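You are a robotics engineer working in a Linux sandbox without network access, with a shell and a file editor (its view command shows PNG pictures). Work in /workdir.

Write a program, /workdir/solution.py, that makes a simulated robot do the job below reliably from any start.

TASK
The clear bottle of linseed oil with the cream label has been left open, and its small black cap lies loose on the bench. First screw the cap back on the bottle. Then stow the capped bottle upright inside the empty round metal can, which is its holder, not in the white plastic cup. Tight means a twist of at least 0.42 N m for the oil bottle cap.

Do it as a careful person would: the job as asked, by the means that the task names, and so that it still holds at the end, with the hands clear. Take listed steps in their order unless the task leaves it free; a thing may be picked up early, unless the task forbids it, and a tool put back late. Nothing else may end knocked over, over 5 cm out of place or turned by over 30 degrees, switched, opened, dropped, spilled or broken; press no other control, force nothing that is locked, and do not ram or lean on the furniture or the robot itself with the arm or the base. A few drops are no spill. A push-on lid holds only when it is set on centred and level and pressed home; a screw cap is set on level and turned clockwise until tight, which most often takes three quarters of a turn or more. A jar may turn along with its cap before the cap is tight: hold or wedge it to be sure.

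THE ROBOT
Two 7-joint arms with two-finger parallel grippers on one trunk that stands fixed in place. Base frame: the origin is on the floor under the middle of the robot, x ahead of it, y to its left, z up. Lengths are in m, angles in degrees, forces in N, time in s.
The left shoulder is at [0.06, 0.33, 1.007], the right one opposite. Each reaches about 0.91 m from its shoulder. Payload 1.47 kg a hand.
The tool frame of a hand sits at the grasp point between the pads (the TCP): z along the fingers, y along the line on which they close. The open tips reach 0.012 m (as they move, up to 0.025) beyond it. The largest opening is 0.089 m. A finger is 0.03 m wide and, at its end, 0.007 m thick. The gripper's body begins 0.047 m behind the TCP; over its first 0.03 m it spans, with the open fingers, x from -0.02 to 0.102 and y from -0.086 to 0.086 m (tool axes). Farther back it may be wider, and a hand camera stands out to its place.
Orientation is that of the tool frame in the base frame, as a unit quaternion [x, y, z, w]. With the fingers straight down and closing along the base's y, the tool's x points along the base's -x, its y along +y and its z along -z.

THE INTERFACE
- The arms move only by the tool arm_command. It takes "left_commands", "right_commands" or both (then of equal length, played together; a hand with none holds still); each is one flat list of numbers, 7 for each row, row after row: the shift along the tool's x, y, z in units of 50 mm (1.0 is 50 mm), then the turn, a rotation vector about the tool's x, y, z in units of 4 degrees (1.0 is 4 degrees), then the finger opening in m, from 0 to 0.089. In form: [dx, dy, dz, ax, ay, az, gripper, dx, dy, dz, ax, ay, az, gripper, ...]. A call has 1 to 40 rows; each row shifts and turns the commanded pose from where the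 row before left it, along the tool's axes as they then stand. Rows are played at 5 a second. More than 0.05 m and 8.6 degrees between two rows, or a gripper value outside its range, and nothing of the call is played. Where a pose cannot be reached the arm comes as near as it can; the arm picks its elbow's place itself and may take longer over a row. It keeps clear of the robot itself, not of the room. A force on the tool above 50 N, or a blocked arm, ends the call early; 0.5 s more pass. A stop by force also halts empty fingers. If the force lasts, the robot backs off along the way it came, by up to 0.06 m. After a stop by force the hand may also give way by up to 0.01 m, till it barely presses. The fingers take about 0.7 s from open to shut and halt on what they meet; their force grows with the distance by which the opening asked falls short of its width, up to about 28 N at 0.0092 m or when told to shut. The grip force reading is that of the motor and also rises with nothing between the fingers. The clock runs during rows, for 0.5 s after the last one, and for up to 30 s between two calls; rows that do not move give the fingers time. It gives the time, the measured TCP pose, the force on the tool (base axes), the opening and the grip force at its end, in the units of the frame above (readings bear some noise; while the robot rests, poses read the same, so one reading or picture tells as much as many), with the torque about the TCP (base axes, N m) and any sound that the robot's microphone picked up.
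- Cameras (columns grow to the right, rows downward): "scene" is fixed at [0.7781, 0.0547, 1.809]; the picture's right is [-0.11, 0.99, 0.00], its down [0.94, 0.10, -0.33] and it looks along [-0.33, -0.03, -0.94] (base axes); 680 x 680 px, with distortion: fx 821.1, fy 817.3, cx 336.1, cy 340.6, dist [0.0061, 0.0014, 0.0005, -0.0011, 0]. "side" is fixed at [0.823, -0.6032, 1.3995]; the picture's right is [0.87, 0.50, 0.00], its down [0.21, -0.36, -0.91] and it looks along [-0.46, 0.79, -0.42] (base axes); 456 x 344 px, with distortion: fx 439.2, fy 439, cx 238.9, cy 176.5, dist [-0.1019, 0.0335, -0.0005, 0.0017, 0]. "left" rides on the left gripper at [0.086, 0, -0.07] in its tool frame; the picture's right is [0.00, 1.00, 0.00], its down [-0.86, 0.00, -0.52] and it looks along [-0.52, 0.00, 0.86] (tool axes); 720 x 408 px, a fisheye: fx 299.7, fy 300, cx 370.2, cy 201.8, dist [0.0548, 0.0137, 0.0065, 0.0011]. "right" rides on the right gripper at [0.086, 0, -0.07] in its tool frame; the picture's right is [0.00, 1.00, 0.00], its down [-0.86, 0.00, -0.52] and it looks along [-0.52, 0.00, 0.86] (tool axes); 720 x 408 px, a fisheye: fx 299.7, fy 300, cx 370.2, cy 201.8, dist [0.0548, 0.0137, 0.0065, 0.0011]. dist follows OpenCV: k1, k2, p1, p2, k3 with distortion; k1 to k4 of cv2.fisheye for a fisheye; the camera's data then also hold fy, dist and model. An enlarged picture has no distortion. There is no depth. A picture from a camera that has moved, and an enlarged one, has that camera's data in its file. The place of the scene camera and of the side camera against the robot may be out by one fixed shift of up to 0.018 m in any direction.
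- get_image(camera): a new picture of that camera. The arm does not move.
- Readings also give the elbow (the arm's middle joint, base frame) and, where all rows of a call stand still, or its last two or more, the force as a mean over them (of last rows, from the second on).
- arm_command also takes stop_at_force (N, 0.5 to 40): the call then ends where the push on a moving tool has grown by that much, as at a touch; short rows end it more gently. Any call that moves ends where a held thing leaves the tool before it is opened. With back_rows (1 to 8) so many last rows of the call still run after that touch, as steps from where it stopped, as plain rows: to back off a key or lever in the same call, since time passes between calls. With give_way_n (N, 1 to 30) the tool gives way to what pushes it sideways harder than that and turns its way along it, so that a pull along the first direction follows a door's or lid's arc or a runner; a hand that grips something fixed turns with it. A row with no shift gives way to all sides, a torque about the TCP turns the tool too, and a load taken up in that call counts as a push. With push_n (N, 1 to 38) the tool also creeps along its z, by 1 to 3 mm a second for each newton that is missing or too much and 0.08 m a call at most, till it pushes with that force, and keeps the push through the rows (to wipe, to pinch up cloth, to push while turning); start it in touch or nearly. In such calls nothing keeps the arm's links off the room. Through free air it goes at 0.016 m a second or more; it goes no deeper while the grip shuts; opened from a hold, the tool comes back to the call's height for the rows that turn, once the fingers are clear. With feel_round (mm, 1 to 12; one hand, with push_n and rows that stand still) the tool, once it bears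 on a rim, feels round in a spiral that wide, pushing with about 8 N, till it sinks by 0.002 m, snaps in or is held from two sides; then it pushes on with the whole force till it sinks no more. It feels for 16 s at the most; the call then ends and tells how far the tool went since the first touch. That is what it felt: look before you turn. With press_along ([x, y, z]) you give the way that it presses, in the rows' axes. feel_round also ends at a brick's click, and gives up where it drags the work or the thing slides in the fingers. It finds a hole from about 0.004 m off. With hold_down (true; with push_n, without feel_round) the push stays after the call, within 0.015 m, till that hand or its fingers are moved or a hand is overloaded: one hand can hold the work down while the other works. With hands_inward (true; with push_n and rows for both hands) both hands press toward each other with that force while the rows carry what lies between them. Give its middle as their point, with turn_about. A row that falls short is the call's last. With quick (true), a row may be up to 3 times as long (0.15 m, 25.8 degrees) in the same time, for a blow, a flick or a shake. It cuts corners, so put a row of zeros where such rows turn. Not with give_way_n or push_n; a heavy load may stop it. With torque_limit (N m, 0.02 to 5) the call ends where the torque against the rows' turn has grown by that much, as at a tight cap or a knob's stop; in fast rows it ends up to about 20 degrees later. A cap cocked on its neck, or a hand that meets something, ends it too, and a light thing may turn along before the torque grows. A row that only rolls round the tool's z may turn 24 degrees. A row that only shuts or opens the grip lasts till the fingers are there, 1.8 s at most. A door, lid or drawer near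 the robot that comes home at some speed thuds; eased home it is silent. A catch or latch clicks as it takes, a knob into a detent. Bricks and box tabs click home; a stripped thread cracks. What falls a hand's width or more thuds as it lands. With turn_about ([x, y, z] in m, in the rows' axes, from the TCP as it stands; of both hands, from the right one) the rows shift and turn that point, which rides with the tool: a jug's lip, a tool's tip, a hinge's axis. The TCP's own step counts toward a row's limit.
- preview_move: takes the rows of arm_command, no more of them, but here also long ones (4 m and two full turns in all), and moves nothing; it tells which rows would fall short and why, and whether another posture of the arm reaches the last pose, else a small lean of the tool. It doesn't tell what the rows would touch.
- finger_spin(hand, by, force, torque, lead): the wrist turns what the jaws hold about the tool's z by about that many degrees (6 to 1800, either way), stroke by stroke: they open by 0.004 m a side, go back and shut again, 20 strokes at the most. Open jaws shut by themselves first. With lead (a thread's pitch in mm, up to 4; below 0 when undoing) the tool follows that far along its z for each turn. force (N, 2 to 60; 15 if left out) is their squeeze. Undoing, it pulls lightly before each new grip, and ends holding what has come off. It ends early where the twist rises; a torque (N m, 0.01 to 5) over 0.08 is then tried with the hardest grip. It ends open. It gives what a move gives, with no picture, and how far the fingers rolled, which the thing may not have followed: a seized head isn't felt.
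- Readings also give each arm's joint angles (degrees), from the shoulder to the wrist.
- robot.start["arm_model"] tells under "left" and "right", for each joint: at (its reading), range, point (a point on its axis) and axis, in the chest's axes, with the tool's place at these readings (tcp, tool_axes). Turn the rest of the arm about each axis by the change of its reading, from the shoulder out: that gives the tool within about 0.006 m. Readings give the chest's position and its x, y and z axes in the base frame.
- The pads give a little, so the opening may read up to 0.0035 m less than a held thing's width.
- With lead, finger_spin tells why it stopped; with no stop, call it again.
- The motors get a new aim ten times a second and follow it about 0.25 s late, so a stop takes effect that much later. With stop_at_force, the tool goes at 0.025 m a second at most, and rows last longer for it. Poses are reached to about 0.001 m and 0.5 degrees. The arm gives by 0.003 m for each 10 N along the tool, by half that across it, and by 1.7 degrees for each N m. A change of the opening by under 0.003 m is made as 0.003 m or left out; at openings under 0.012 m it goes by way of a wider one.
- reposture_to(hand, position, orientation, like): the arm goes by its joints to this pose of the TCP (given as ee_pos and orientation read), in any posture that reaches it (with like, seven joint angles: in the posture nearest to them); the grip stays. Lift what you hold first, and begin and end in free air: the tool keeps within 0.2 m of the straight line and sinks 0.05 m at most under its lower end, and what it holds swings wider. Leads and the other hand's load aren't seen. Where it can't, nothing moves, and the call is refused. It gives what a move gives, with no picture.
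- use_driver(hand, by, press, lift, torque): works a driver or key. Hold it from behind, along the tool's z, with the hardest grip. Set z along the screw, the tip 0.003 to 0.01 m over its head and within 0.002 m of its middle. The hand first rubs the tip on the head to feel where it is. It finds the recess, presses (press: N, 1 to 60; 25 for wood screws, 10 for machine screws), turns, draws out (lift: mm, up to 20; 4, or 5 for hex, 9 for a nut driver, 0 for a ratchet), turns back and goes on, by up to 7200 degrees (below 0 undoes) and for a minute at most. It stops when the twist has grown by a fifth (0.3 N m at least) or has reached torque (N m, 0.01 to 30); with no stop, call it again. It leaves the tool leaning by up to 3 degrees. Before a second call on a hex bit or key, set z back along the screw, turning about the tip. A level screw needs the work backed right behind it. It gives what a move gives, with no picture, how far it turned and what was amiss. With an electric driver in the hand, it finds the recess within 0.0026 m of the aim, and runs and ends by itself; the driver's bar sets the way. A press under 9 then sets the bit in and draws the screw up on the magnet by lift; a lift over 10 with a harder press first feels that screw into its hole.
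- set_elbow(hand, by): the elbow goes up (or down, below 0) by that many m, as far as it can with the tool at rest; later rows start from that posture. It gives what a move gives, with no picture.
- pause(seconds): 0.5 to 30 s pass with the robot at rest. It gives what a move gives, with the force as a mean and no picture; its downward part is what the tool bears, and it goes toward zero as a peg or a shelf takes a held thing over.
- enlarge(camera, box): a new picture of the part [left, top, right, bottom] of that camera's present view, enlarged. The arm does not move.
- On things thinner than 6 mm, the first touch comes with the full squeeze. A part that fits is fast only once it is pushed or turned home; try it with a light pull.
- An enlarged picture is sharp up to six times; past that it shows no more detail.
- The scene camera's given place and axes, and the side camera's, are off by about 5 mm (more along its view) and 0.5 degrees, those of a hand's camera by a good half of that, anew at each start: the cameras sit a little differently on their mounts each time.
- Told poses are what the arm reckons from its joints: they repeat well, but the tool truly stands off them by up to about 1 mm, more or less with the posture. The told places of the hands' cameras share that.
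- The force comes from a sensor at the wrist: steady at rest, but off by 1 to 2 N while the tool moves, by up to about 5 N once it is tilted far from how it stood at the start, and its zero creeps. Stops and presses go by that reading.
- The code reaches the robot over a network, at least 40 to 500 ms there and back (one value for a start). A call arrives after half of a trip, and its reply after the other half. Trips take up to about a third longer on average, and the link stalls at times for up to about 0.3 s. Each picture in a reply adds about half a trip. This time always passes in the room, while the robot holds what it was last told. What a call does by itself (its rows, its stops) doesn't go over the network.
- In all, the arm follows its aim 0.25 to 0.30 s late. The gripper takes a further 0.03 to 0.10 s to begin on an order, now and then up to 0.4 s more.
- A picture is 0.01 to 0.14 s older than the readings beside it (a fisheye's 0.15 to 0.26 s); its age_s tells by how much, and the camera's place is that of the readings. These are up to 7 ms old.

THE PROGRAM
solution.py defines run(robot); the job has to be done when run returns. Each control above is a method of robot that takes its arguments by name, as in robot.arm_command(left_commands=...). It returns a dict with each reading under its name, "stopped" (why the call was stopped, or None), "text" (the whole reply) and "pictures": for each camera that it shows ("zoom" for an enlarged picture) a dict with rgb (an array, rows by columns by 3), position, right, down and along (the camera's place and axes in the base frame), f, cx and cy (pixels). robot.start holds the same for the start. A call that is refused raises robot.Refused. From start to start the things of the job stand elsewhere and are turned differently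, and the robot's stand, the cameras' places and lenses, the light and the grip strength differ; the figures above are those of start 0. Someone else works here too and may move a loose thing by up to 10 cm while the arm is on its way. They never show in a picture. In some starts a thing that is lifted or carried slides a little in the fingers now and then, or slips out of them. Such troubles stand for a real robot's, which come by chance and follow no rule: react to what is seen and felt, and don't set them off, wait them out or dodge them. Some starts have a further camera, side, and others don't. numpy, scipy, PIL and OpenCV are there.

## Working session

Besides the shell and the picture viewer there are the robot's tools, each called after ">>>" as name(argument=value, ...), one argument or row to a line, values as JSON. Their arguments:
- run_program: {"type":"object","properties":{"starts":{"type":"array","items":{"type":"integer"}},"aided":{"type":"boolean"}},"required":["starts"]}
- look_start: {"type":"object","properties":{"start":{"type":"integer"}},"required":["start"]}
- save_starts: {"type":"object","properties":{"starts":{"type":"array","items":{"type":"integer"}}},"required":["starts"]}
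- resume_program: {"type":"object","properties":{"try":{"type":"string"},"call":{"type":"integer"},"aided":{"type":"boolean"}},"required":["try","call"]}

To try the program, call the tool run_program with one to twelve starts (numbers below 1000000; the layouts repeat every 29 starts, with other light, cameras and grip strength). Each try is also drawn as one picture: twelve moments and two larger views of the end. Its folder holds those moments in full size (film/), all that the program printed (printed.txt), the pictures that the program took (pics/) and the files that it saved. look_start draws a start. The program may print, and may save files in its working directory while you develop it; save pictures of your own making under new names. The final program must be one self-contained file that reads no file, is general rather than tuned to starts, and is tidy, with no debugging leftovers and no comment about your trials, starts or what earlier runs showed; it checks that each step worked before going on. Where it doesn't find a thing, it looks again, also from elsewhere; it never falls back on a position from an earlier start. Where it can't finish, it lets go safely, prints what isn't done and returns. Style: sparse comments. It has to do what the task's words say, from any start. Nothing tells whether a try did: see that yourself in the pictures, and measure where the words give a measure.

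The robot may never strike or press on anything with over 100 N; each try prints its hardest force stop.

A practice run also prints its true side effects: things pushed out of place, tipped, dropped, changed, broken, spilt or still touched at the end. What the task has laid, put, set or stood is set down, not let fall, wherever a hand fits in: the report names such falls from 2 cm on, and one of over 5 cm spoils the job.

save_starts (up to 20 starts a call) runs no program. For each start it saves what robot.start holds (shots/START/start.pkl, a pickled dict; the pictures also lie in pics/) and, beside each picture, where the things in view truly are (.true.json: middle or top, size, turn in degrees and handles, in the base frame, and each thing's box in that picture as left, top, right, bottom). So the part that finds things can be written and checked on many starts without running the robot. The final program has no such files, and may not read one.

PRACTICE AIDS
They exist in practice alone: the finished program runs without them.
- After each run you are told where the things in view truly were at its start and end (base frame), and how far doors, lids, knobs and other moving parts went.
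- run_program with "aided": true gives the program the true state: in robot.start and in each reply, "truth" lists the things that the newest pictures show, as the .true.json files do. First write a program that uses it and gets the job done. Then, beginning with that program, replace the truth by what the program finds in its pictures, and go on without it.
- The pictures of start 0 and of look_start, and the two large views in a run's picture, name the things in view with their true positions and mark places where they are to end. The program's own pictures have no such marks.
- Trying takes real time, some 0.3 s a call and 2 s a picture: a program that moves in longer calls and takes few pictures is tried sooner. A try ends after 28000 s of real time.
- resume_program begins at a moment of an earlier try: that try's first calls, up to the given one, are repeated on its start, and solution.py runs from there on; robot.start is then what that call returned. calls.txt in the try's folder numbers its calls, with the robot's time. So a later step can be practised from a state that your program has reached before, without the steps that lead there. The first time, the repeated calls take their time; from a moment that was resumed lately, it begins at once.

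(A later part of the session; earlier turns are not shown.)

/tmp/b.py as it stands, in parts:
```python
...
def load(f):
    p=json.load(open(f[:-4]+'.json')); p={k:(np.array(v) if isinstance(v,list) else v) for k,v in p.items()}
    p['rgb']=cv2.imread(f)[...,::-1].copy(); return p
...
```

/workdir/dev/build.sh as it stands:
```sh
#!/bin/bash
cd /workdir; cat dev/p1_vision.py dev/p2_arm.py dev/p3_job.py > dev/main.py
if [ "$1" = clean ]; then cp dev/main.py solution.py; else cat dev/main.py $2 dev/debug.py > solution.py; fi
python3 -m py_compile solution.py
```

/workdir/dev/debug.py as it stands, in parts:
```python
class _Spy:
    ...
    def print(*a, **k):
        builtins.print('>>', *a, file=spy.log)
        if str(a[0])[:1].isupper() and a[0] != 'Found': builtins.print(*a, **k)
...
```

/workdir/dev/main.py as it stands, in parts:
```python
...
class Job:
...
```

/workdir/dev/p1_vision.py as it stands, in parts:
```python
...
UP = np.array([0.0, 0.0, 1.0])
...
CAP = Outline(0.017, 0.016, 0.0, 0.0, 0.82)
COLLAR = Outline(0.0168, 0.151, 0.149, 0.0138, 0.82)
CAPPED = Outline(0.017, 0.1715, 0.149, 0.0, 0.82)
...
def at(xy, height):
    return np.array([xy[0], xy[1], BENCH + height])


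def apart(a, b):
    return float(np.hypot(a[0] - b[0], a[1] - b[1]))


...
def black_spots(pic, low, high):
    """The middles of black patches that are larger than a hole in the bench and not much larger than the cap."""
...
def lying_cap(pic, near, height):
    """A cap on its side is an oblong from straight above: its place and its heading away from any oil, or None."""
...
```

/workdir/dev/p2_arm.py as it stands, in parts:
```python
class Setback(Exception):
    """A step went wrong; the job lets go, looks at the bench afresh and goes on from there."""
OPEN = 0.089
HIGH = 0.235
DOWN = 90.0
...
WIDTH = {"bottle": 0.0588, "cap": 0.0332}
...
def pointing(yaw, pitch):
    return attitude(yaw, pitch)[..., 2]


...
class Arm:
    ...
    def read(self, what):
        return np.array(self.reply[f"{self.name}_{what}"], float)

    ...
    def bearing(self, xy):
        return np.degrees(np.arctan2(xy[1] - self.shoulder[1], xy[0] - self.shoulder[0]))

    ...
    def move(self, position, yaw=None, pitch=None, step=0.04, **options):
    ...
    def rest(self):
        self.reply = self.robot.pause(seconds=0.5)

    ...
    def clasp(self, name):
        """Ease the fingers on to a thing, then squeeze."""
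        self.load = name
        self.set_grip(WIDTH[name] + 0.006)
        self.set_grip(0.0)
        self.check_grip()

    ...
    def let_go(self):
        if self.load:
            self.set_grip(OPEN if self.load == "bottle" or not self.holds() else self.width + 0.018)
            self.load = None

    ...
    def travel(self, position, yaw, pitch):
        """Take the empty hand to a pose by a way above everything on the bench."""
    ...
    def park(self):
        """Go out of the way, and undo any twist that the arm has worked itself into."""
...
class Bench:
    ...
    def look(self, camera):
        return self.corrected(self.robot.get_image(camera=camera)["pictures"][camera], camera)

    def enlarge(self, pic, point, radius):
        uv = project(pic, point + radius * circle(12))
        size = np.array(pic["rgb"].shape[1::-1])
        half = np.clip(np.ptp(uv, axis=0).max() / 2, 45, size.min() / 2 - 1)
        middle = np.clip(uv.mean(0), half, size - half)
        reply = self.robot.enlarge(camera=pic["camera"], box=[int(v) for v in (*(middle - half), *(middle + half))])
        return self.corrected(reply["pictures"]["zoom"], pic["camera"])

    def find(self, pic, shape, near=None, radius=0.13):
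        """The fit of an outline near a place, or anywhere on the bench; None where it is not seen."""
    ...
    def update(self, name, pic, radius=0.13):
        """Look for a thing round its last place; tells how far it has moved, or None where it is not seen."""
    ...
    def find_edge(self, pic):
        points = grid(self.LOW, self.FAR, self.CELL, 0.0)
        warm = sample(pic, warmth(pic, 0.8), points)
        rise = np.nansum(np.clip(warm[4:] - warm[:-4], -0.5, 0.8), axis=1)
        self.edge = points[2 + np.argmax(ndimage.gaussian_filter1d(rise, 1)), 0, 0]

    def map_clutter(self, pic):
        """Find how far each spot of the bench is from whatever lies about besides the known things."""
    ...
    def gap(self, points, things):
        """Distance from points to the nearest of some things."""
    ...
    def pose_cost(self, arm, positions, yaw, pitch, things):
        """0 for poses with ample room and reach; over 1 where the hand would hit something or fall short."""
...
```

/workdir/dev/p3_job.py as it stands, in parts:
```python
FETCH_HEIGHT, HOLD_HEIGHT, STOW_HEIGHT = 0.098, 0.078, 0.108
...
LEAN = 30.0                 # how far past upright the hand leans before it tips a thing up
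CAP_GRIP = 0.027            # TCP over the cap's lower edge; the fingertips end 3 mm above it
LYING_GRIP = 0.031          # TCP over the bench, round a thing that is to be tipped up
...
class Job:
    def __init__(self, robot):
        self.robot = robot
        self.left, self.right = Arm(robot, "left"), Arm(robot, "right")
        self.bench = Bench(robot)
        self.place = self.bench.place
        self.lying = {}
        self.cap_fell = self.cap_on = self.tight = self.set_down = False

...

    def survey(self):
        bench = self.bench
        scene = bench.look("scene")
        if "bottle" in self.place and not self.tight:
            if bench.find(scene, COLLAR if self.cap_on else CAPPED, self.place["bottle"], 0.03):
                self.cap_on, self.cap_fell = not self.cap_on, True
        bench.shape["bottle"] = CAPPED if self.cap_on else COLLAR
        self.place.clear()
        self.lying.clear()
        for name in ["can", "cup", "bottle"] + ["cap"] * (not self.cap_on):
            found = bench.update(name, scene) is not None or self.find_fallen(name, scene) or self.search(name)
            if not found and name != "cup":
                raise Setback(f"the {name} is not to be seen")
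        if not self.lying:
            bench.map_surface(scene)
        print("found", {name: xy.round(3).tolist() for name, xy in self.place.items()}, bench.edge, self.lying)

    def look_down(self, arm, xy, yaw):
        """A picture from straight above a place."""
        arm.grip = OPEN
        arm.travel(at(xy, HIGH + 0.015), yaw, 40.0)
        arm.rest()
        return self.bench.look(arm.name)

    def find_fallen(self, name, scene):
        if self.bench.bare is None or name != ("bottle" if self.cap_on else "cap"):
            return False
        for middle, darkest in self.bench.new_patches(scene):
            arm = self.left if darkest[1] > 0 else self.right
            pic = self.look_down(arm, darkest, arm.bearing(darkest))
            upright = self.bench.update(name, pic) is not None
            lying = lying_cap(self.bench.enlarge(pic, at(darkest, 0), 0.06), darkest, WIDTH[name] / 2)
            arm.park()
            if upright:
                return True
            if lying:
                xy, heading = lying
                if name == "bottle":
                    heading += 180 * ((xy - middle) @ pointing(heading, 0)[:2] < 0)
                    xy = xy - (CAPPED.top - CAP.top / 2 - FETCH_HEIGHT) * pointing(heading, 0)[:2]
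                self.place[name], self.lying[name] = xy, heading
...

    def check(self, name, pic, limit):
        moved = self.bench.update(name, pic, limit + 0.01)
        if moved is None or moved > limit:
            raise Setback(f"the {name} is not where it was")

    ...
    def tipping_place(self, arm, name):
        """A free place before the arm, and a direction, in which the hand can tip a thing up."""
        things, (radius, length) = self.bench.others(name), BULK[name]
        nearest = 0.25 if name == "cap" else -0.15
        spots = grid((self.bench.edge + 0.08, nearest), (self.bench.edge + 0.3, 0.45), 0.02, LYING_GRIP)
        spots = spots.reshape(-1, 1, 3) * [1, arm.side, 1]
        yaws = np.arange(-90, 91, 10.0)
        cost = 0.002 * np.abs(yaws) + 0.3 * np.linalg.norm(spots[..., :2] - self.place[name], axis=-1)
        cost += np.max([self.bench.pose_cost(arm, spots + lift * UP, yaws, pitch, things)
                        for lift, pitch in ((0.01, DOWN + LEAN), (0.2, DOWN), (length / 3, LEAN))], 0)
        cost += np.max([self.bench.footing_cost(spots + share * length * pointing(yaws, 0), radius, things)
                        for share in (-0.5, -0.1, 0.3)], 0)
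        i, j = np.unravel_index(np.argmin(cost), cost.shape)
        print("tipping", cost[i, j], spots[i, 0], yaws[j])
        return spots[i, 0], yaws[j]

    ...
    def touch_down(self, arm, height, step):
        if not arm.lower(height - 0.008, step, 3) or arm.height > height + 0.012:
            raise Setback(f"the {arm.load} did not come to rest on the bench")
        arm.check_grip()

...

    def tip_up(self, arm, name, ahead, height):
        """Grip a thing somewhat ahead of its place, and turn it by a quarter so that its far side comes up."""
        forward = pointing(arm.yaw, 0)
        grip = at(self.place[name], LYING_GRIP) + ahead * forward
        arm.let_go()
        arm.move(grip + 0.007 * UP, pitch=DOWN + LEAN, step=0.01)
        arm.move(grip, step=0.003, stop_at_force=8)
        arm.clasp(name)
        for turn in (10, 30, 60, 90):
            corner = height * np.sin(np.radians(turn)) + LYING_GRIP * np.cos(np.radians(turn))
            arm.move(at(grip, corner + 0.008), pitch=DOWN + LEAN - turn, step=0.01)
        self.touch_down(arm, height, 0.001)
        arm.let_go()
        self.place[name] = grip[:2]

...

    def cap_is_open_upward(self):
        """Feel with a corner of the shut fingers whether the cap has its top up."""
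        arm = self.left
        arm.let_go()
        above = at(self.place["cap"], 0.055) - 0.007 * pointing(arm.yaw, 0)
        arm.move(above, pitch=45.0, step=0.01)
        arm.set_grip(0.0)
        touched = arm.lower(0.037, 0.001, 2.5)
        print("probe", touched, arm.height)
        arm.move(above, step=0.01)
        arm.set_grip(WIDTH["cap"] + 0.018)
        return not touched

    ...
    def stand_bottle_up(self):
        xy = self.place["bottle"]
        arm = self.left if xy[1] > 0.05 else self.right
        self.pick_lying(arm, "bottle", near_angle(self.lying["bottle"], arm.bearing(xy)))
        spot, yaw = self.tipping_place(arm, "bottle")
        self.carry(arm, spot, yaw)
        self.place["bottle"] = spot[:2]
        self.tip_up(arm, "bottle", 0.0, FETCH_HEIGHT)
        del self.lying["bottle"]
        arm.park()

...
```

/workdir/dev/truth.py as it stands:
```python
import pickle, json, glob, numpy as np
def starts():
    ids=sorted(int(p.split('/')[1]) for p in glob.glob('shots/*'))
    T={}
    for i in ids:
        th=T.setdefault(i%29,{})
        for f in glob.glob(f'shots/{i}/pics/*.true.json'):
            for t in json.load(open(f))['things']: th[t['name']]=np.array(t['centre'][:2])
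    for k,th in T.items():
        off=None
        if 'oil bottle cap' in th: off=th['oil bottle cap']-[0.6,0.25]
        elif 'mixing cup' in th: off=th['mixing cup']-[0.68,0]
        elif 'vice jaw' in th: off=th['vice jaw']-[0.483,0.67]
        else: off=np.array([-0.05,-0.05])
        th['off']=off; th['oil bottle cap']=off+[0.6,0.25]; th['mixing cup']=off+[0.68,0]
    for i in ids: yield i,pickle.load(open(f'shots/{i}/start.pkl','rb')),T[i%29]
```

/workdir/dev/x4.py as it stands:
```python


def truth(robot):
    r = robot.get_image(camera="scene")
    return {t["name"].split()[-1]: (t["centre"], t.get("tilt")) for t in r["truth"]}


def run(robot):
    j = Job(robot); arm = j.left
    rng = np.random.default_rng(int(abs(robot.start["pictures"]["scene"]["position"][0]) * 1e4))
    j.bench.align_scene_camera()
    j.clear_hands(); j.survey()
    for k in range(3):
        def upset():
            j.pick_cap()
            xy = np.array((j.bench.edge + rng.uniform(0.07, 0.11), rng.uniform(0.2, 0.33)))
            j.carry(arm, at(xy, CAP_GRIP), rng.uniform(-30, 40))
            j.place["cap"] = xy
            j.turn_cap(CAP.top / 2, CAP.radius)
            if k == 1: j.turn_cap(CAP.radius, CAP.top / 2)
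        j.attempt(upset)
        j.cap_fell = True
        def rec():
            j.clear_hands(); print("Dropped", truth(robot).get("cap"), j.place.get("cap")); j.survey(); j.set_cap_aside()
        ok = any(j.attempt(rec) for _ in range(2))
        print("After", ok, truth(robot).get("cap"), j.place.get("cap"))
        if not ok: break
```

```bash
cd /workdir; cat dev/debug.py; ls runs | tail -20; cat runs/032_start117/log.txt | tail -60; cat dev/t_static.py
```

```text
class _Spy:
    def __init__(s, robot):
        s._r = robot; s.start = robot.start; s.Refused = robot.Refused; s.n = 0; s.log = open('log.txt', 'w'); s.seen = {}
        for c in ('scene', 'left', 'right'):
            if c not in s.start.setdefault('pictures', {}): s.start['pictures'][c] = robot.get_image(camera=c)['pictures'][c]
    def __getattr__(s, name):
        f = getattr(s._r, name)
        def g(**kw):
            import sys
            fr = sys._getframe(1); who = []
            while fr and fr.f_code.co_name not in ('run', 'work', 'attempt'): who.append(fr.f_code.co_name); fr = fr.f_back
            s.n += 1
            o = f(**kw)
            h = kw.get('hand') or ('left' if 'left_commands' in kw else 'right' if 'right_commands' in kw else None)
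            line = f"{s.n} {'<'.join(w for w in who if w not in ('play', 'head_for'))} {kw.get('camera', '')}"
            if h and 't' in o:
                line += f" t{o['t']} {h[0]} {o[h + '_ee_pos']} F{o[h + '_ft_force']} w{o[h + '_gripper_width']} g{o[h + '_grasp_force']} q{[round(a) for a in o[h + '_joint angles']]}"
            if 't' in o:
                line += ' ' + ' | '.join(l for l in o['text'].split('\n') if not l.startswith(('left_', 'right_', 'chest', 't:', 'left joints', 'right joints')))
            for t in o.get('truth', []):
                k = t['name'].split()[-1]
                v = (t['centre'], t.get('tilt'))
                if k in ('bottle', 'cap', 'can', 'cup') and s.seen.get(k) != v:
                    s.seen[k] = v; line += f' #{k}{v[0]}^{v[1]}'
            s.log.write(line.replace(', ', ',') + '\n'); s.log.flush()
            return o
        return g


_run = run
def run(robot):
    global print
    import builtins
    spy = _Spy(robot)
    def print(*a, **k):
        builtins.print('>>', *a, file=spy.log)
        if str(a[0])[:1].isupper() and a[0] != 'Found': builtins.print(*a, **k)
    find = Bench.find
    def logged(self, pic, shape, near=None, radius=0.13):
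        r = find(self, pic, shape, near, radius)
        spy.log.write(f"   find {pic['camera']} r{shape.radius} h{shape.top:.3f} -> {r and (r.xy.round(4).tolist(), np.round(r[1:], 3).tolist())}\n")
        return r
    Bench.find = logged
    _run(spy)
022_start129
022_start133
022_start134
022_start87
022_start90
022_start92
022_start95
022_start96
022_start97
022_start98
022_start99
028_start97
029_start1
030_start99
031_start117
031_start243
031_start97
032_start117
032_start243
032_start97
322 enlarge<find<logged<update<survey<rec scene
   find scene r0.0168 h0.151 -> ([0.7934, 0.0229], [1.027, 0.833, 0.076])
323 enlarge<find<logged<update<survey<rec scene
   find scene r0.017 h0.016 -> ([0.5501, 0.3011], [0.989, 0.792, 0.042])
>> found {'can': [0.562, -0.036], 'cup': [0.679, -0.102], 'bottle': [0.793, 0.023], 'cap': [0.55, 0.301]} 0.47600000000000015 {}
>> tipping 0.00821238953219875 [0.576 0.31  0.911] 0.0
324 travel<pick_cap<set_cap_aside<rec  t520.8 l [0.5504,0.3011,1.1151] F[-0.3,0.6,0.7] w0.056 g0.0 q[-106,-28,87,87,28,95,70] 
325 look<pick_cap<set_cap_aside<rec left
326 enlarge<find<logged<update<check<pick_cap<set_cap_aside<rec left
   find left r0.017 h0.016 -> ([0.5539, 0.2976], [0.962, 0.764, 0.014])
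327 move<pick_cap<set_cap_aside<rec  t523.9 l [0.5539,0.2973,0.9493] F[-0.7,1.1,0.5] w0.056 g0.0 q[-103,-33,94,111,36,71,64] 
328 rest<pick_cap<set_cap_aside<rec  
329 look<pick_cap<set_cap_aside<rec left
   find left r0.017 h0.016 -> ([0.5543, 0.2984], [0.927, 0.861, 0.0])
330 move<pick_cap<set_cap_aside<rec  t528.2 l [0.5546,0.2983,0.9063] F[-0.9,0.8,0.3] w0.056 g0.0 q[-106,-36,98,114,39,66,62] 
331 set_grip<clasp<pick_cap<set_cap_aside<rec  t529.6 l [0.5546,0.2983,0.9064] F[-0.9,0.6,0.5] w0.0388 g0.1 q[-106,-36,98,114,39,66,62] 
332 set_grip<clasp<pick_cap<set_cap_aside<rec  t531.0 l [0.5546,0.2983,0.9064] F[-0.9,0.8,0.4] w0.0328 g27.4 q[-106,-36,98,114,39,66,62]  #cap[0.555,0.298,0.888]^180
>> carry 0.0 False [0.56514848 0.30420105 0.9067    ] [0.576  0.31   0.9064] 0.0
333 move<carry<set_cap_aside<rec  t532.0 l [0.5549,0.2987,0.9146] F[-1.0,0.9,0.5] w0.0328 g28.1 q[-105,-35,98,114,39,66,63]  #cap[0.555,0.298,0.896]^180
334 move<carry<set_cap_aside<rec  t535.0 l [0.5645,0.3039,0.9141] F[-0.8,0.8,0.6] w0.0328 g27.7 q[-112,-28,106,112,31,63,24]  #cap[0.564,0.304,0.896]^180
335 move<carry<set_cap_aside<rec  t537.2 l [0.5759,0.3102,0.9147] F[-0.8,0.7,-0.3] w0.0328 g28.0 q[-120,-24,115,110,26,61,-16]  #cap[0.575,0.31,0.896]^180
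336 lower<touch_down<carry<set_cap_aside<rec  t540.2 l [0.5755,0.3101,0.9065] F[-0.6,0.9,0.7] w0.0328 g28.0 q[-121,-25,116,111,26,60,-16] stopped in row 11 (left hand): the force on the tool changed by as much as was asked; the commanded pose now lies on the row's line,as far along as the tool got #cap[0.575,0.31,0.888]^180
337 set_grip<let_go<cap_is_open_upward<set_cap_aside<rec  t541.6 l [0.5755,0.3102,0.9065] F[-0.6,0.9,0.6] w0.0508 g0.0 q[-121,-25,116,111,26,60,-16] 
338 move<cap_is_open_upward<set_cap_aside<rec  t544.5 l [0.569,0.31,0.9347] F[-0.7,0.7,0.7] w0.0508 g0.0 q[-77,-35,84,140,100,21,-72] 
339 set_grip<cap_is_open_upward<set_cap_aside<rec  t546.1 l [0.5692,0.31,0.9348] F[-0.6,0.7,0.8] w0.0 g22.7 q[-77,-36,84,140,102,21,-73] 
340 lower<cap_is_open_upward<set_cap_aside<rec  t550.7 l [0.5693,0.3101,0.916] F[-1.1,0.8,0.3] w0.0 g22.4 q[-81,-37,88,140,108,22,-78] 
>> probe False 0.03600000000000003
341 move<cap_is_open_upward<set_cap_aside<rec  t551.9 l [0.5691,0.3101,0.9342] F[-0.4,1.0,0.7] w0.0 g22.7 q[-77,-34,84,140,102,20,-74] 
342 set_grip<cap_is_open_upward<set_cap_aside<rec  t553.5 l [0.5692,0.3102,0.9342] F[-0.7,0.8,0.7] w0.0512 g0.1 q[-77,-34,84,140,102,20,-74] 
343 move<tip_up<turn_cap<set_cap_aside<rec  t556.5 l [0.5856,0.3099,0.9179] F[-1.0,0.6,0.3] w0.0512 g0.0 q[-147,-56,118,63,37,113,-20] 
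344 move<tip_up<turn_cap<set_cap_aside<rec  t557.9 l [0.5865,0.3098,0.9104] F[-0.6,0.5,0.3] w0.0512 g0.0 q[-146,-57,118,63,38,112,-20] 
345 set_grip<clasp<tip_up<turn_cap<set_cap_aside<rec  t559.3 l [0.5864,0.3099,0.9104] F[-0.5,0.6,0.4] w0.0392 g0.0 q[-146,-57,118,63,38,112,-20] 
346 set_grip<clasp<tip_up<turn_cap<set_cap_aside<rec  t560.7 l [0.5864,0.3098,0.9105] F[-0.4,0.4,0.7] w0.0328 g27.7 q[-146,-57,118,63,38,112,-20] 
347 move<tip_up<turn_cap<set_cap_aside<rec  t562.6 l [0.5868,0.3096,0.9231] F[-0.9,0.6,0.1] w0.0328 g28.5 q[-136,-50,112,79,38,99,-23]  #cap[0.58,0.31,0.899]^170
348 move<tip_up<turn_cap<set_cap_aside<rec  t564.0 l [0.587,0.3102,0.9282] F[-0.9,0.7,-0.3] w0.0328 g27.8 q[-114,-41,100,104,42,73,-26]  #cap[0.588,0.31,0.903]^150
349 move<tip_up<turn_cap<set_cap_aside<rec  t565.8 l [0.5863,0.31,0.9267] F[-0.5,0.6,0.2] w0.0328 g27.6 q[-88,-32,89,132,64,30,-43]  #cap[0.6,0.31,0.906]^120
350 move<tip_up<turn_cap<set_cap_aside<rec  t567.6 l [0.5869,0.3103,0.9147] F[-0.4,1.1,0.5] w0.0328 g27.5 q[-85,-44,92,140,146,28,-108]  #cap[0.609,0.31,0.903]^90
351 lower<touch_down<tip_up<turn_cap<set_cap_aside<rec  t570.4 l [0.587,0.3095,0.9082] F[-0.7,0.7,1.3] w0.0328 g27.8 q[-86,-44,93,140,148,29,-108] stopped in row 10 (left hand): the force on the tool changed by as much as was asked; the commanded pose now lies on the row's line,as far along as the tool got #cap[0.61,0.31,0.897]^90
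352 set_grip<let_go<tip_up<turn_cap<set_cap_aside<rec  t571.8 l [0.587,0.3095,0.9081] F[-0.7,0.7,0.5] w0.0508 g0.1 q[-86,-44,93,140,148,29,-108]  #cap[0.609,0.307,0.897]^90
353 move<tip_up<turn_cap<set_cap_aside<rec  t575.3 l [0.6285,0.3103,0.9173] F[-0.5,1.3,-0.3] w0.0508 g0.0 q[-167,-68,128,26,42,124,-10] 
354 move<tip_up<turn_cap<set_cap_aside<rec  t576.7 l [0.628,0.3095,0.9104] F[-0.5,0.3,0.0] w0.0508 g0.1 q[-164,-67,127,32,42,122,-11] 
355 set_grip<clasp<tip_up<turn_cap<set_cap_aside<rec  t578.1 l [0.6281,0.3094,0.9105] F[-1.0,0.7,0.0] w0.0388 g0.1 q[-164,-67,127,32,42,122,-11]  #cap[0.609,0.307,0.897]^89
356 set_grip<clasp<tip_up<turn_cap<set_cap_aside<rec  t579.5 l [0.6281,0.3094,0.9105] F[-1.0,0.6,-0.1] w0.0336 g27.5 q[-164,-67,127,32,42,122,-11]  #cap[0.61,0.309,0.897]^90
357 move<tip_up<turn_cap<set_cap_aside<rec  t580.7 l [0.6281,0.3096,0.9225] F[-1.6,0.8,0.3] w0.0336 g27.5 q[-146,-57,115,62,43,106,-20]  #cap[0.612,0.31,0.906]^81
358 move<tip_up<turn_cap<set_cap_aside<rec  t582.1 l [0.6279,0.31,0.9283] F[-1.2,0.8,0.2] w0.0336 g28.0 q[-123,-47,103,94,47,78,-27]  #cap[0.619,0.31,0.907]^60
359 move<tip_up<turn_cap<set_cap_aside<rec  t583.9 l [0.6281,0.3091,0.9264] F[-1.4,1.0,0.7] w0.0336 g28.0 q[-100,-39,96,123,69,37,-44]  #cap[0.63,0.309,0.904]^31
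360 move<tip_up<turn_cap<set_cap_aside<rec  t585.7 l [0.6278,0.3103,0.9155] F[-0.6,0.8,0.6] w0.0336 g28.3 q[-94,-47,98,132,143,29,-103]  #cap[0.641,0.31,0.897]^1
361 lower<touch_down<tip_up<turn_cap<set_cap_aside<rec  t589.0 l [0.6281,0.3093,0.9066] F[-1.1,0.8,1.5] w0.0332 g27.3 q[-95,-48,99,132,146,30,-104] stopped in row 12 (left hand): the force on the tool changed by as much as was asked; the commanded pose now lies on the row's line,as far along as the tool got #cap[0.642,0.309,0.888]^1
362 set_grip<let_go<tip_up<turn_cap<set_cap_aside<rec  t590.5 l [0.6281,0.3092,0.9066] F[-0.8,0.9,0.6] w0.0516 g0.0 q[-95,-48,99,132,146,30,-104]  #cap[0.642,0.309,0.888]^0
363 move<cap_is_open_upward<set_cap_aside<rec  t591.9 l [0.6351,0.3097,0.9346] F[-1.2,0.9,0.3] w0.0516 g0.1 q[-100,-29,105,127,95,15,-71] 
364 set_grip<cap_is_open_upward<set_cap_aside<rec  t593.5 l [0.6352,0.3098,0.9348] F[-0.9,1.1,0.2] w0.0 g23.0 q[-100,-29,105,127,96,15,-71] 
365 lower<cap_is_open_upward<set_cap_aside<rec  t597.0 l [0.6358,0.3106,0.9238] F[-0.7,0.9,1.3] w0.0 g22.3 q[-102,-31,107,126,100,16,-74] stopped in row 14 (left hand): the force on the tool changed by as much as was asked; the commanded pose now lies on the row's line,as far along as the tool got
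>> probe True 0.04379999999999995
366 move<cap_is_open_upward<set_cap_aside<rec  t598.2 l [0.6349,0.3099,0.9346] F[-0.4,1.2,0.4] w0.0 g22.7 q[-100,-29,105,127,96,15,-71]  #cap[0.643,0.309,0.888]^0
367 set_grip<cap_is_open_upward<set_cap_aside<rec  t599.8 l [0.6353,0.3099,0.9348] F[-0.6,1.2,0.8] w0.0512 g0.1 q[-100,-29,105,127,96,15,-71] 
368 move<withdraw<park<set_cap_aside<rec  t601.4 l [0.5991,0.3103,0.9699] F[-0.5,1.1,0.5] w0.0512 g0.1 q[-78,-23,85,135,82,12,-61] 
369 move<withdraw<park<set_cap_aside<rec  t603.4 l [0.5992,0.3098,1.1147] F[-1.3,0.8,0.6] w0.0512 g0.2 q[-70,-38,60,125,60,39,-38] 
370 park<set_cap_aside<rec  t605.4 l [0.4212,0.3305,1.2114] F[-0.6,1.0,0.6] w0.0888 g0.1 q[-54,-63,24,134,48,69,-37] 
371 truth scene
>> After True ([0.643, 0.309, 0.888], 0) [0.64199995 0.30996489]
import sys,os
sys.path.insert(0,'/workdir/dev')
import numpy as np
from main import *
from truth import starts
from multiprocessing import Pool
class R:
    def __init__(s,st): s.start=st
def one(a):
    i,st,T=a
    b=Bench(R(st)); b.align_scene_camera()
    pic=b.corrected(st['pictures']['scene'],'scene')
    out=[]
    for n,tn in (('can','quench can'),('cup','mixing cup'),('bottle','linseed oil bottle'),('cap','oil bottle cap')):
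        c=candidates(pic,b.shape[n],b.LOW,b.FAR)
        k=[j for j,(sc,xy) in enumerate(c) if apart(xy,T[tn])<0.03]
        f=fit_outline(pic,b.shape[n],c[k[0]][1]) if k else None
        out.append((k[0],c[k[0]][0],apart(f.xy,T[tn]),f.scale,f.share,f.against) if k else (9,0,0,1,0,0))
        b.place[n]=T[tn]
    b.map_surface(pic)
    fr=b.clutter_gap(grid((b.edge+0.06,-0.15),(b.edge+0.25,0.3),0.01,0))
    return i,b.edge-T['off'][0],(fr<0.04).mean(),out
if __name__=='__main__':
    cv2.setNumThreads(1)
    with Pool(os.cpu_count()) as p: res=p.map(one,list(starts()))
    np.set_printoptions(precision=3,suppress=True)
    print('edge',np.percentile([r[1] for r in res],[0,5,50,95,100]), [(r[0],round(r[1],3)) for r in res if abs(r[1]-0.478)>0.015])
    print('clutter',np.percentile([r[2] for r in res],[0,50,75,95,100]))
    for j,n in enumerate(('can','cup','bottle','cap')):
        a=np.array([r[3][j] for r in res]); ok=a[:,0]<9
        print(n,'missing',[r[0] for r in res if r[3][j][0]==9],'not first',[r[0] for r in res if 0<r[3][j][0]<9]); print(np.percentile(a[ok,1:],[0,5,50,95,100],axis=0))
```

```bash
cd /workdir; python3 - <<'EOF'
import re
p='dev/p3_job.py'; s=open(p).read()
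a=s.index("    def survey(self):"); b=s.index("    def check(self, name, pic, limit):")
s=s[:a]+'''    def survey(self):
        bench = self.bench
        scene = bench.look("scene")
        bench.find_edge(scene)
        if "bottle" in self.place and not self.tight:
            if bench.find(scene, COLLAR if self.cap_on else CAPPED, self.place["bottle"], 0.03):
                self.cap_on, self.cap_fell = not self.cap_on, True
        bench.shape["bottle"] = CAPPED if self.cap_on else COLLAR
        self.place.clear()
        self.lying.clear()
        self.ruled_out.clear()
        for name in ["can", "cup", "bottle"] + ["cap"] * (not self.cap_on):
            if not self.locate(name, scene) and not self.search(name) and name != "cup":
                raise Setback(f"the {name} is not to be seen")
        if bench.free is None or not self.lying:
            bench.map_clutter(scene)
        print("found", {name: xy.round(3).tolist() for name, xy in self.place.items()}, bench.edge, self.lying)

    def locate(self, name, pic):
        if self.bench.update(name, pic) is not None:
            return True
        return name == ("bottle" if self.cap_on else "cap") and self.find_fallen(name, pic)

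    def look_down(self, arm, xy):
        """A picture from straight above a place."""
        arm.grip = OPEN
        arm.travel(at(xy, HIGH + 0.015), arm.bearing(xy), 40.0)
        arm.rest()
        return self.bench.look(arm.name)

    def find_fallen(self, name, pic):
        """Look from above at whatever might be the cap on its side, alone or on the bottle."""
        bench = self.bench
        spots = [xy for xy in black_spots(pic, np.array([bench.edge + 0.004, bench.LOW[1]]), bench.FAR)
                 if bench.gap(at(xy, 0), self.place) > 0 and all(apart(xy, other) > 0.035 for other in self.ruled_out)]
        for xy in sorted(spots, key=lambda xy: apart(xy, (bench.edge + 0.1, 0.1)))[:3]:
            arm, other = (self.left, self.right) if xy[1] > 0 else (self.right, self.left)
            other.park()
            above = self.look_down(arm, xy)
            if bench.update(name, above) is None:
                lying = lying_cap(bench.enlarge(above, at(xy, 0), 0.06), xy, WIDTH[name] / 2)
                if lying is None:
                    self.ruled_out.append(xy)
                    continue
                xy, self.lying[name] = lying
                down_the_bottle = (CAPPED.top - CAP.top / 2 - FETCH_HEIGHT) * (name == "bottle")
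                self.place[name] = xy - down_the_bottle * pointing(self.lying[name], 0)[:2]
            arm.park()
            return True
        return False

    def search(self, name):
        """Look for a thing with the hands' cameras, from one place after another."""
        views = [(arm, (x, arm.side * y)) for x in (0.5, 0.65) for y in (0.08, 0.35) for arm in (self.left, self.right)]
        if name == "bottle" and self.tight:
            views.insert(0, (self.right, self.place["can"] - [0.05, 0]))
        for arm, xy in views:
            self.park_both()
            if self.locate(name, self.look_down(arm, xy)):
                break
        self.park_both()
        return name in self.place

    def park_both(self):
        self.left.park()
        self.right.park()

'''+s[b:]
s=s.replace("        self.lying = {}\n","        self.lying, self.ruled_out = {}, []\n")
a=s.index("    def tip_up(self"); b=s.index("    def cap_is_open_upward")
s=s[:a]+'''    def tip_up(self, arm, name, ahead, over, height):
        """Grip a thing ahead of its middle and over it, and turn it by a quarter so that its far side comes up."""
        middle, forward = at(self.place[name], 0), pointing(arm.yaw, 0)
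        start, end = ahead * forward + LYING_GRIP * UP, height * UP - over * forward
        arm.let_go()
        arm.move(middle + start + 0.007 * UP, pitch=DOWN + LEAN, step=0.01)
        arm.move(middle + start, step=0.003, stop_at_force=8)
        arm.clasp(name)
        for turn in (10, 30, 60, 90):
            offset = start * np.cos(np.radians(turn)) + end * np.sin(np.radians(turn))
            arm.move(middle + offset + 0.008 * UP, pitch=DOWN + LEAN - turn, step=0.01)
        self.touch_down(arm, height, 0.001)
        arm.let_go()

    def turn_cap(self, half_height, half_length):
        self.tip_up(self.left, "cap", CAP_GRIP - half_length, LYING_GRIP - half_height, CAP_GRIP)

'''+s[b:]
s=s.replace('self.tip_up(arm, "bottle", 0.0, FETCH_HEIGHT)','self.tip_up(arm, "bottle", 0.0, 0.0, FETCH_HEIGHT)')
s=s.replace('''        cost += np.max([self.bench.pose_cost(arm, spots + lift * UP, yaws, pitch, things)
                        for lift, pitch in ((0.01, DOWN + LEAN), (0.2, DOWN), (length / 3, LEAN))], 0)
''','''        poses = ((0.02, 0.01, DOWN + LEAN), (0, 0.2, DOWN), (-0.02, length / 3, LEAN))
        cost += np.max([self.bench.pose_cost(arm, spots + ahead * pointing(yaws, 0) + lift * UP, yaws, pitch, things)
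                        for ahead, lift, pitch in poses], 0)
''')
open(p,'w').write(s)
EOF
dev/build.sh dbg dev/x4.py; python3 -c "
import pickle
s=pickle.load(open('shots/0/start.pkl','rb'));print(s['arm_model']['left']['range'])"
```

```text
[[-175.0, 175.0], [-116.0, 118.0], [-175.0, 175.0], [-3.0, 181.0], [-175.0, 175.0], [-95.0, 178.0], [-175.0, 175.0]]
```

>>> run_program(
  starts=[97,117,243,5],
  aided=true,
)

```text
start 97: the program ran to its end; ended at 522 s after 327 calls; force stops 0; side effects: none; picture: runs/033_start97/film.png
truly, at the start (base frame, m): linseed oil bottle middle [0.717, 0.189, 0.964], turned -54.0 degrees; quench can middle [0.582, -0.247, 0.925], turned -46.0 degrees; vice screw bar middle [0.358, 0.67, 0.926], turned to 0.0 degrees (shut 0.0, open 200.0); vice jaw middle [0.433, 0.67, 0.95], slid to -0.0 (shut 0.0, open 0.08); mixing cup middle [0.63, 0.0, 0.918], turned 180.0 degrees
truly, at the end (base frame, m): linseed oil bottle middle [0.717, 0.189, 0.964], turned -54.0 degrees; quench can middle [0.582, -0.247, 0.925], turned -46.0 degrees; oil bottle cap middle [0.509, 0.25, 0.888], turned 110.0 degrees; cordless drill middle [0.722, -0.446, 0.991], turned -120.0 degrees; vice jaw middle [0.433, 0.67, 0.95], slid to -0.0 (shut 0.0, open 0.08); vice screw bar middle [0.358, 0.67, 0.926], turned to 0.0 degrees (shut 0.0, open 200.0)
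truly, parts that move: vice screw bar turns from 0 (shut) to 200 (open) degrees: 0 at the start, 0 to 0 on the way, 0 at the end; vice jaw slides from 0 (shut) to 80 (open) mm: -0 at the start, -0 to -0 on the way, -0 at the end; left side bench drawer slides from 0 (shut) to 385 (open) mm: 0 at the start, 0 to 0 on the way, 0 at the end
Dropped ([0.513, 0.271, 0.897], 90) [0.51348857 0.2685687 ]
After True ([0.548, 0.27, 0.888], 0) [0.548 0.27 ]
Dropped ([0.516, 0.266, 0.888], 180) [0.51456741 0.26621499]
After True ([0.508, 0.27, 0.888], 0) [0.508 0.27 ]
Dropped ([0.503, 0.247, 0.897], 89) [0.50369208 0.24658305]
After True ([0.509, 0.25, 0.888], 0) [0.508 0.25 ]

start 117: the program ran to its end; ended at 550 s after 336 calls; force stops 0; side effects: none; picture: runs/033_start117/film.png
truly, at the start (base frame, m): linseed oil bottle middle [0.793, 0.023, 0.964], turned -132.0 degrees; quench can middle [0.561, -0.036, 0.925], turned -119.0 degrees; oil bottle cap middle [0.6, 0.15, 0.888], turned 180.0 degrees
truly, at the end (base frame, m): linseed oil bottle middle [0.793, 0.023, 0.964], turned -132.0 degrees; quench can middle [0.561, -0.036, 0.925], turned -119.0 degrees; vice jaw middle [0.483, 0.57, 0.95], slid to -0.0 (shut 0.0, open 0.08); oil bottle cap middle [0.576, 0.29, 0.888], turned 20.0 degrees; vice screw bar middle [0.408, 0.57, 0.926], turned to 0.0 degrees (shut 0.0, open 200.0)
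truly, parts that move: vice jaw slides from 0 (shut) to 80 (open) mm: -0 at the start, -0 to -0 on the way, -0 at the end; vice screw bar turns from 0 (shut) to 200 (open) degrees: 0 at the start, 0 to 0 on the way, 0 at the end; left side bench drawer slides from 0 (shut) to 385 (open) mm: 0 at the start, 0 to 0 on the way, 0 at the end
Dropped ([0.579, 0.275, 0.897], 90) [0.57826857 0.27466984]
After True ([0.575, 0.27, 0.888], 0) [0.576 0.27 ]
Dropped ([0.571, 0.318, 0.888], 180) [0.57037934 0.31716897]
After True ([0.575, 0.289, 0.888], 0) [0.576 0.29 ]
Dropped ([0.555, 0.307, 0.897], 90) [0.5535047  0.30509894]
After True ([0.576, 0.29, 0.888], 0) [0.576 0.29 ]

start 243: the program ran to its end; ended at 506 s after 369 calls; force stops 0; side effects: none; picture: runs/033_start243/film.png
truly, at the start (base frame, m): linseed oil bottle middle [0.595, 0.048, 0.964], turned 73.0 degrees; quench can middle [0.507, -0.448, 0.925], turned 36.0 degrees; vice jaw middle [0.433, 0.57, 0.95], slid to -0.0 (shut 0.0, open 0.08); vice screw bar middle [0.358, 0.57, 0.926], turned to 0.0 degrees (shut 0.0, open 200.0); mixing cup middle [0.63, -0.1, 0.918], turned 180.0 degrees
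truly, at the end (base frame, m): linseed oil bottle middle [0.595, 0.048, 0.964], turned 73.0 degrees; quench can middle [0.507, -0.448, 0.925], turned 36.0 degrees; vice jaw middle [0.433, 0.57, 0.95], slid to -0.0 (shut 0.0, open 0.08); oil bottle cap middle [0.585, 0.25, 0.888], turned 68.0 degrees; cordless drill middle [0.722, -0.546, 0.991], turned -120.0 degrees; mixing cup middle [0.63, -0.1, 0.918], turned 180.0 degrees
truly, parts that move: vice jaw slides from 0 (shut) to 80 (open) mm: -0 at the start, -0 to -0 on the way, -0 at the end; vice screw bar turns from 0 (shut) to 200 (open) degrees: 0 at the start, 0 to 0 on the way, 0 at the end; left side bench drawer slides from 0 (shut) to 385 (open) mm: 0 at the start, 0 to 0 on the way, 0 at the end
Dropped ([0.519, 0.239, 0.897], 90) [0.51770374 0.2358877 ]
After True ([0.585, 0.25, 0.888], 0) [0.584 0.25 ]
Dropped ([0.499, 0.302, 0.888], 180) [0.49753608 0.30093269]
After True ([0.585, 0.25, 0.888], 0) [0.584 0.25 ]
Dropped ([0.535, 0.239, 0.897], 90) [0.53339018 0.23725658]
After True ([0.585, 0.25, 0.888], 0) [0.584 0.25 ]

start 5: the program ran to its end; ended at 448 s after 303 calls; force stops 0; side effects: none; picture: runs/033_start5/film.png
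truly, at the start (base frame, m): linseed oil bottle middle [0.677, 0.184, 0.964], turned 100.0 degrees; quench can middle [0.498, -0.286, 0.925], turned 28.0 degrees; vice jaw middle [0.433, 0.62, 0.95], slid to -0.0 (shut 0.0, open 0.08); vice screw bar middle [0.358, 0.62, 0.926], turned to 0.0 degrees (shut 0.0, open 200.0); mixing cup middle [0.63, -0.05, 0.918], turned 180.0 degrees
truly, at the end (base frame, m): linseed oil bottle middle [0.677, 0.184, 0.964], turned 100.0 degrees; quench can middle [0.498, -0.286, 0.925], turned 28.0 degrees; oil bottle cap middle [0.506, 0.25, 0.888], turned 89.0 degrees; vice jaw middle [0.433, 0.62, 0.95], slid to -0.0 (shut 0.0, open 0.08); cordless drill middle [0.722, -0.496, 0.991], turned -120.0 degrees; vice screw bar middle [0.358, 0.62, 0.926], turned to 0.0 degrees (shut 0.0, open 200.0)
truly, parts that move: vice jaw slides from 0 (shut) to 80 (open) mm: -0 at the start, -0 to -0 on the way, -0 at the end; vice screw bar turns from 0 (shut) to 200 (open) degrees: 0 at the start, 0 to 0 on the way, 0 at the end
Dropped ([0.524, 0.279, 0.897], 90) [0.51906547 0.28614294]
After True ([0.524, 0.269, 0.888], 0) [0.524 0.27 ]
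Dropped ([0.525, 0.296, 0.888], 180) [0.52367499 0.29565315]
After True ([0.525, 0.29, 0.888], 0) [0.524 0.29 ]
Dropped ([0.484, 0.24, 0.888], 180) [0.5047391  0.24657562]
After True ([0.506, 0.25, 0.888], 0) [0.504 0.25 ]
```

```bash
cd /workdir; cat > dev/x5.py <<'EOF'


def run(robot):
    j = Job(robot)
    j.cap_on = j.tight = True
    j.bench.align_scene_camera = lambda: None
    j.run()
EOF
dev/build.sh dbg dev/x5.py
```

```text
(no output)
```

>>> resume_program(
  try="017_start1",
  call=115,
  aided=true,
)

```text
start 1: the program ran to its end; ended at 350 s after 111 calls; force stops 0; side effects: none; picture: runs/034_start1/film.png
truly, at the start (base frame, m): linseed oil bottle middle [0.793, 0.023, 0.964], turned -132.0 degrees; quench can middle [0.561, -0.036, 0.925], turned -119.0 degrees; mixing cup middle [0.68, -0.1, 0.918], turned 180.0 degrees
truly, at the end (base frame, m): linseed oil bottle middle [0.561, -0.033, 0.968], turned 140.0 degrees; quench can middle [0.561, -0.036, 0.925], turned -119.0 degrees; vice jaw middle [0.483, 0.57, 0.95], slid to -0.0 (shut 0.0, open 0.08); oil bottle cap middle [0.561, -0.033, 1.048], turned -136.0 degrees; vice screw bar middle [0.408, 0.57, 0.926], turned to 0.0 degrees (shut 0.0, open 200.0)
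truly, parts that move: vice screw bar turns from 0 (shut) to 200 (open) degrees: 0 at the start, 0 to 0 on the way, 0 at the end; left side bench drawer slides from 0 (shut) to 385 (open) mm: 0 at the start, 0 to 0 on the way, 0 at the end; vice jaw slides from 0 (shut) to 80 (open) mm: -0 at the start, -0 to -0 on the way, -0 at the end; right side bench drawer slides from 0 (shut) to 385 (open) mm: 0 at the start, 0 to 0 on the way, 0 at the end
Done: the cap is tight and the bottle stands in the can.
```

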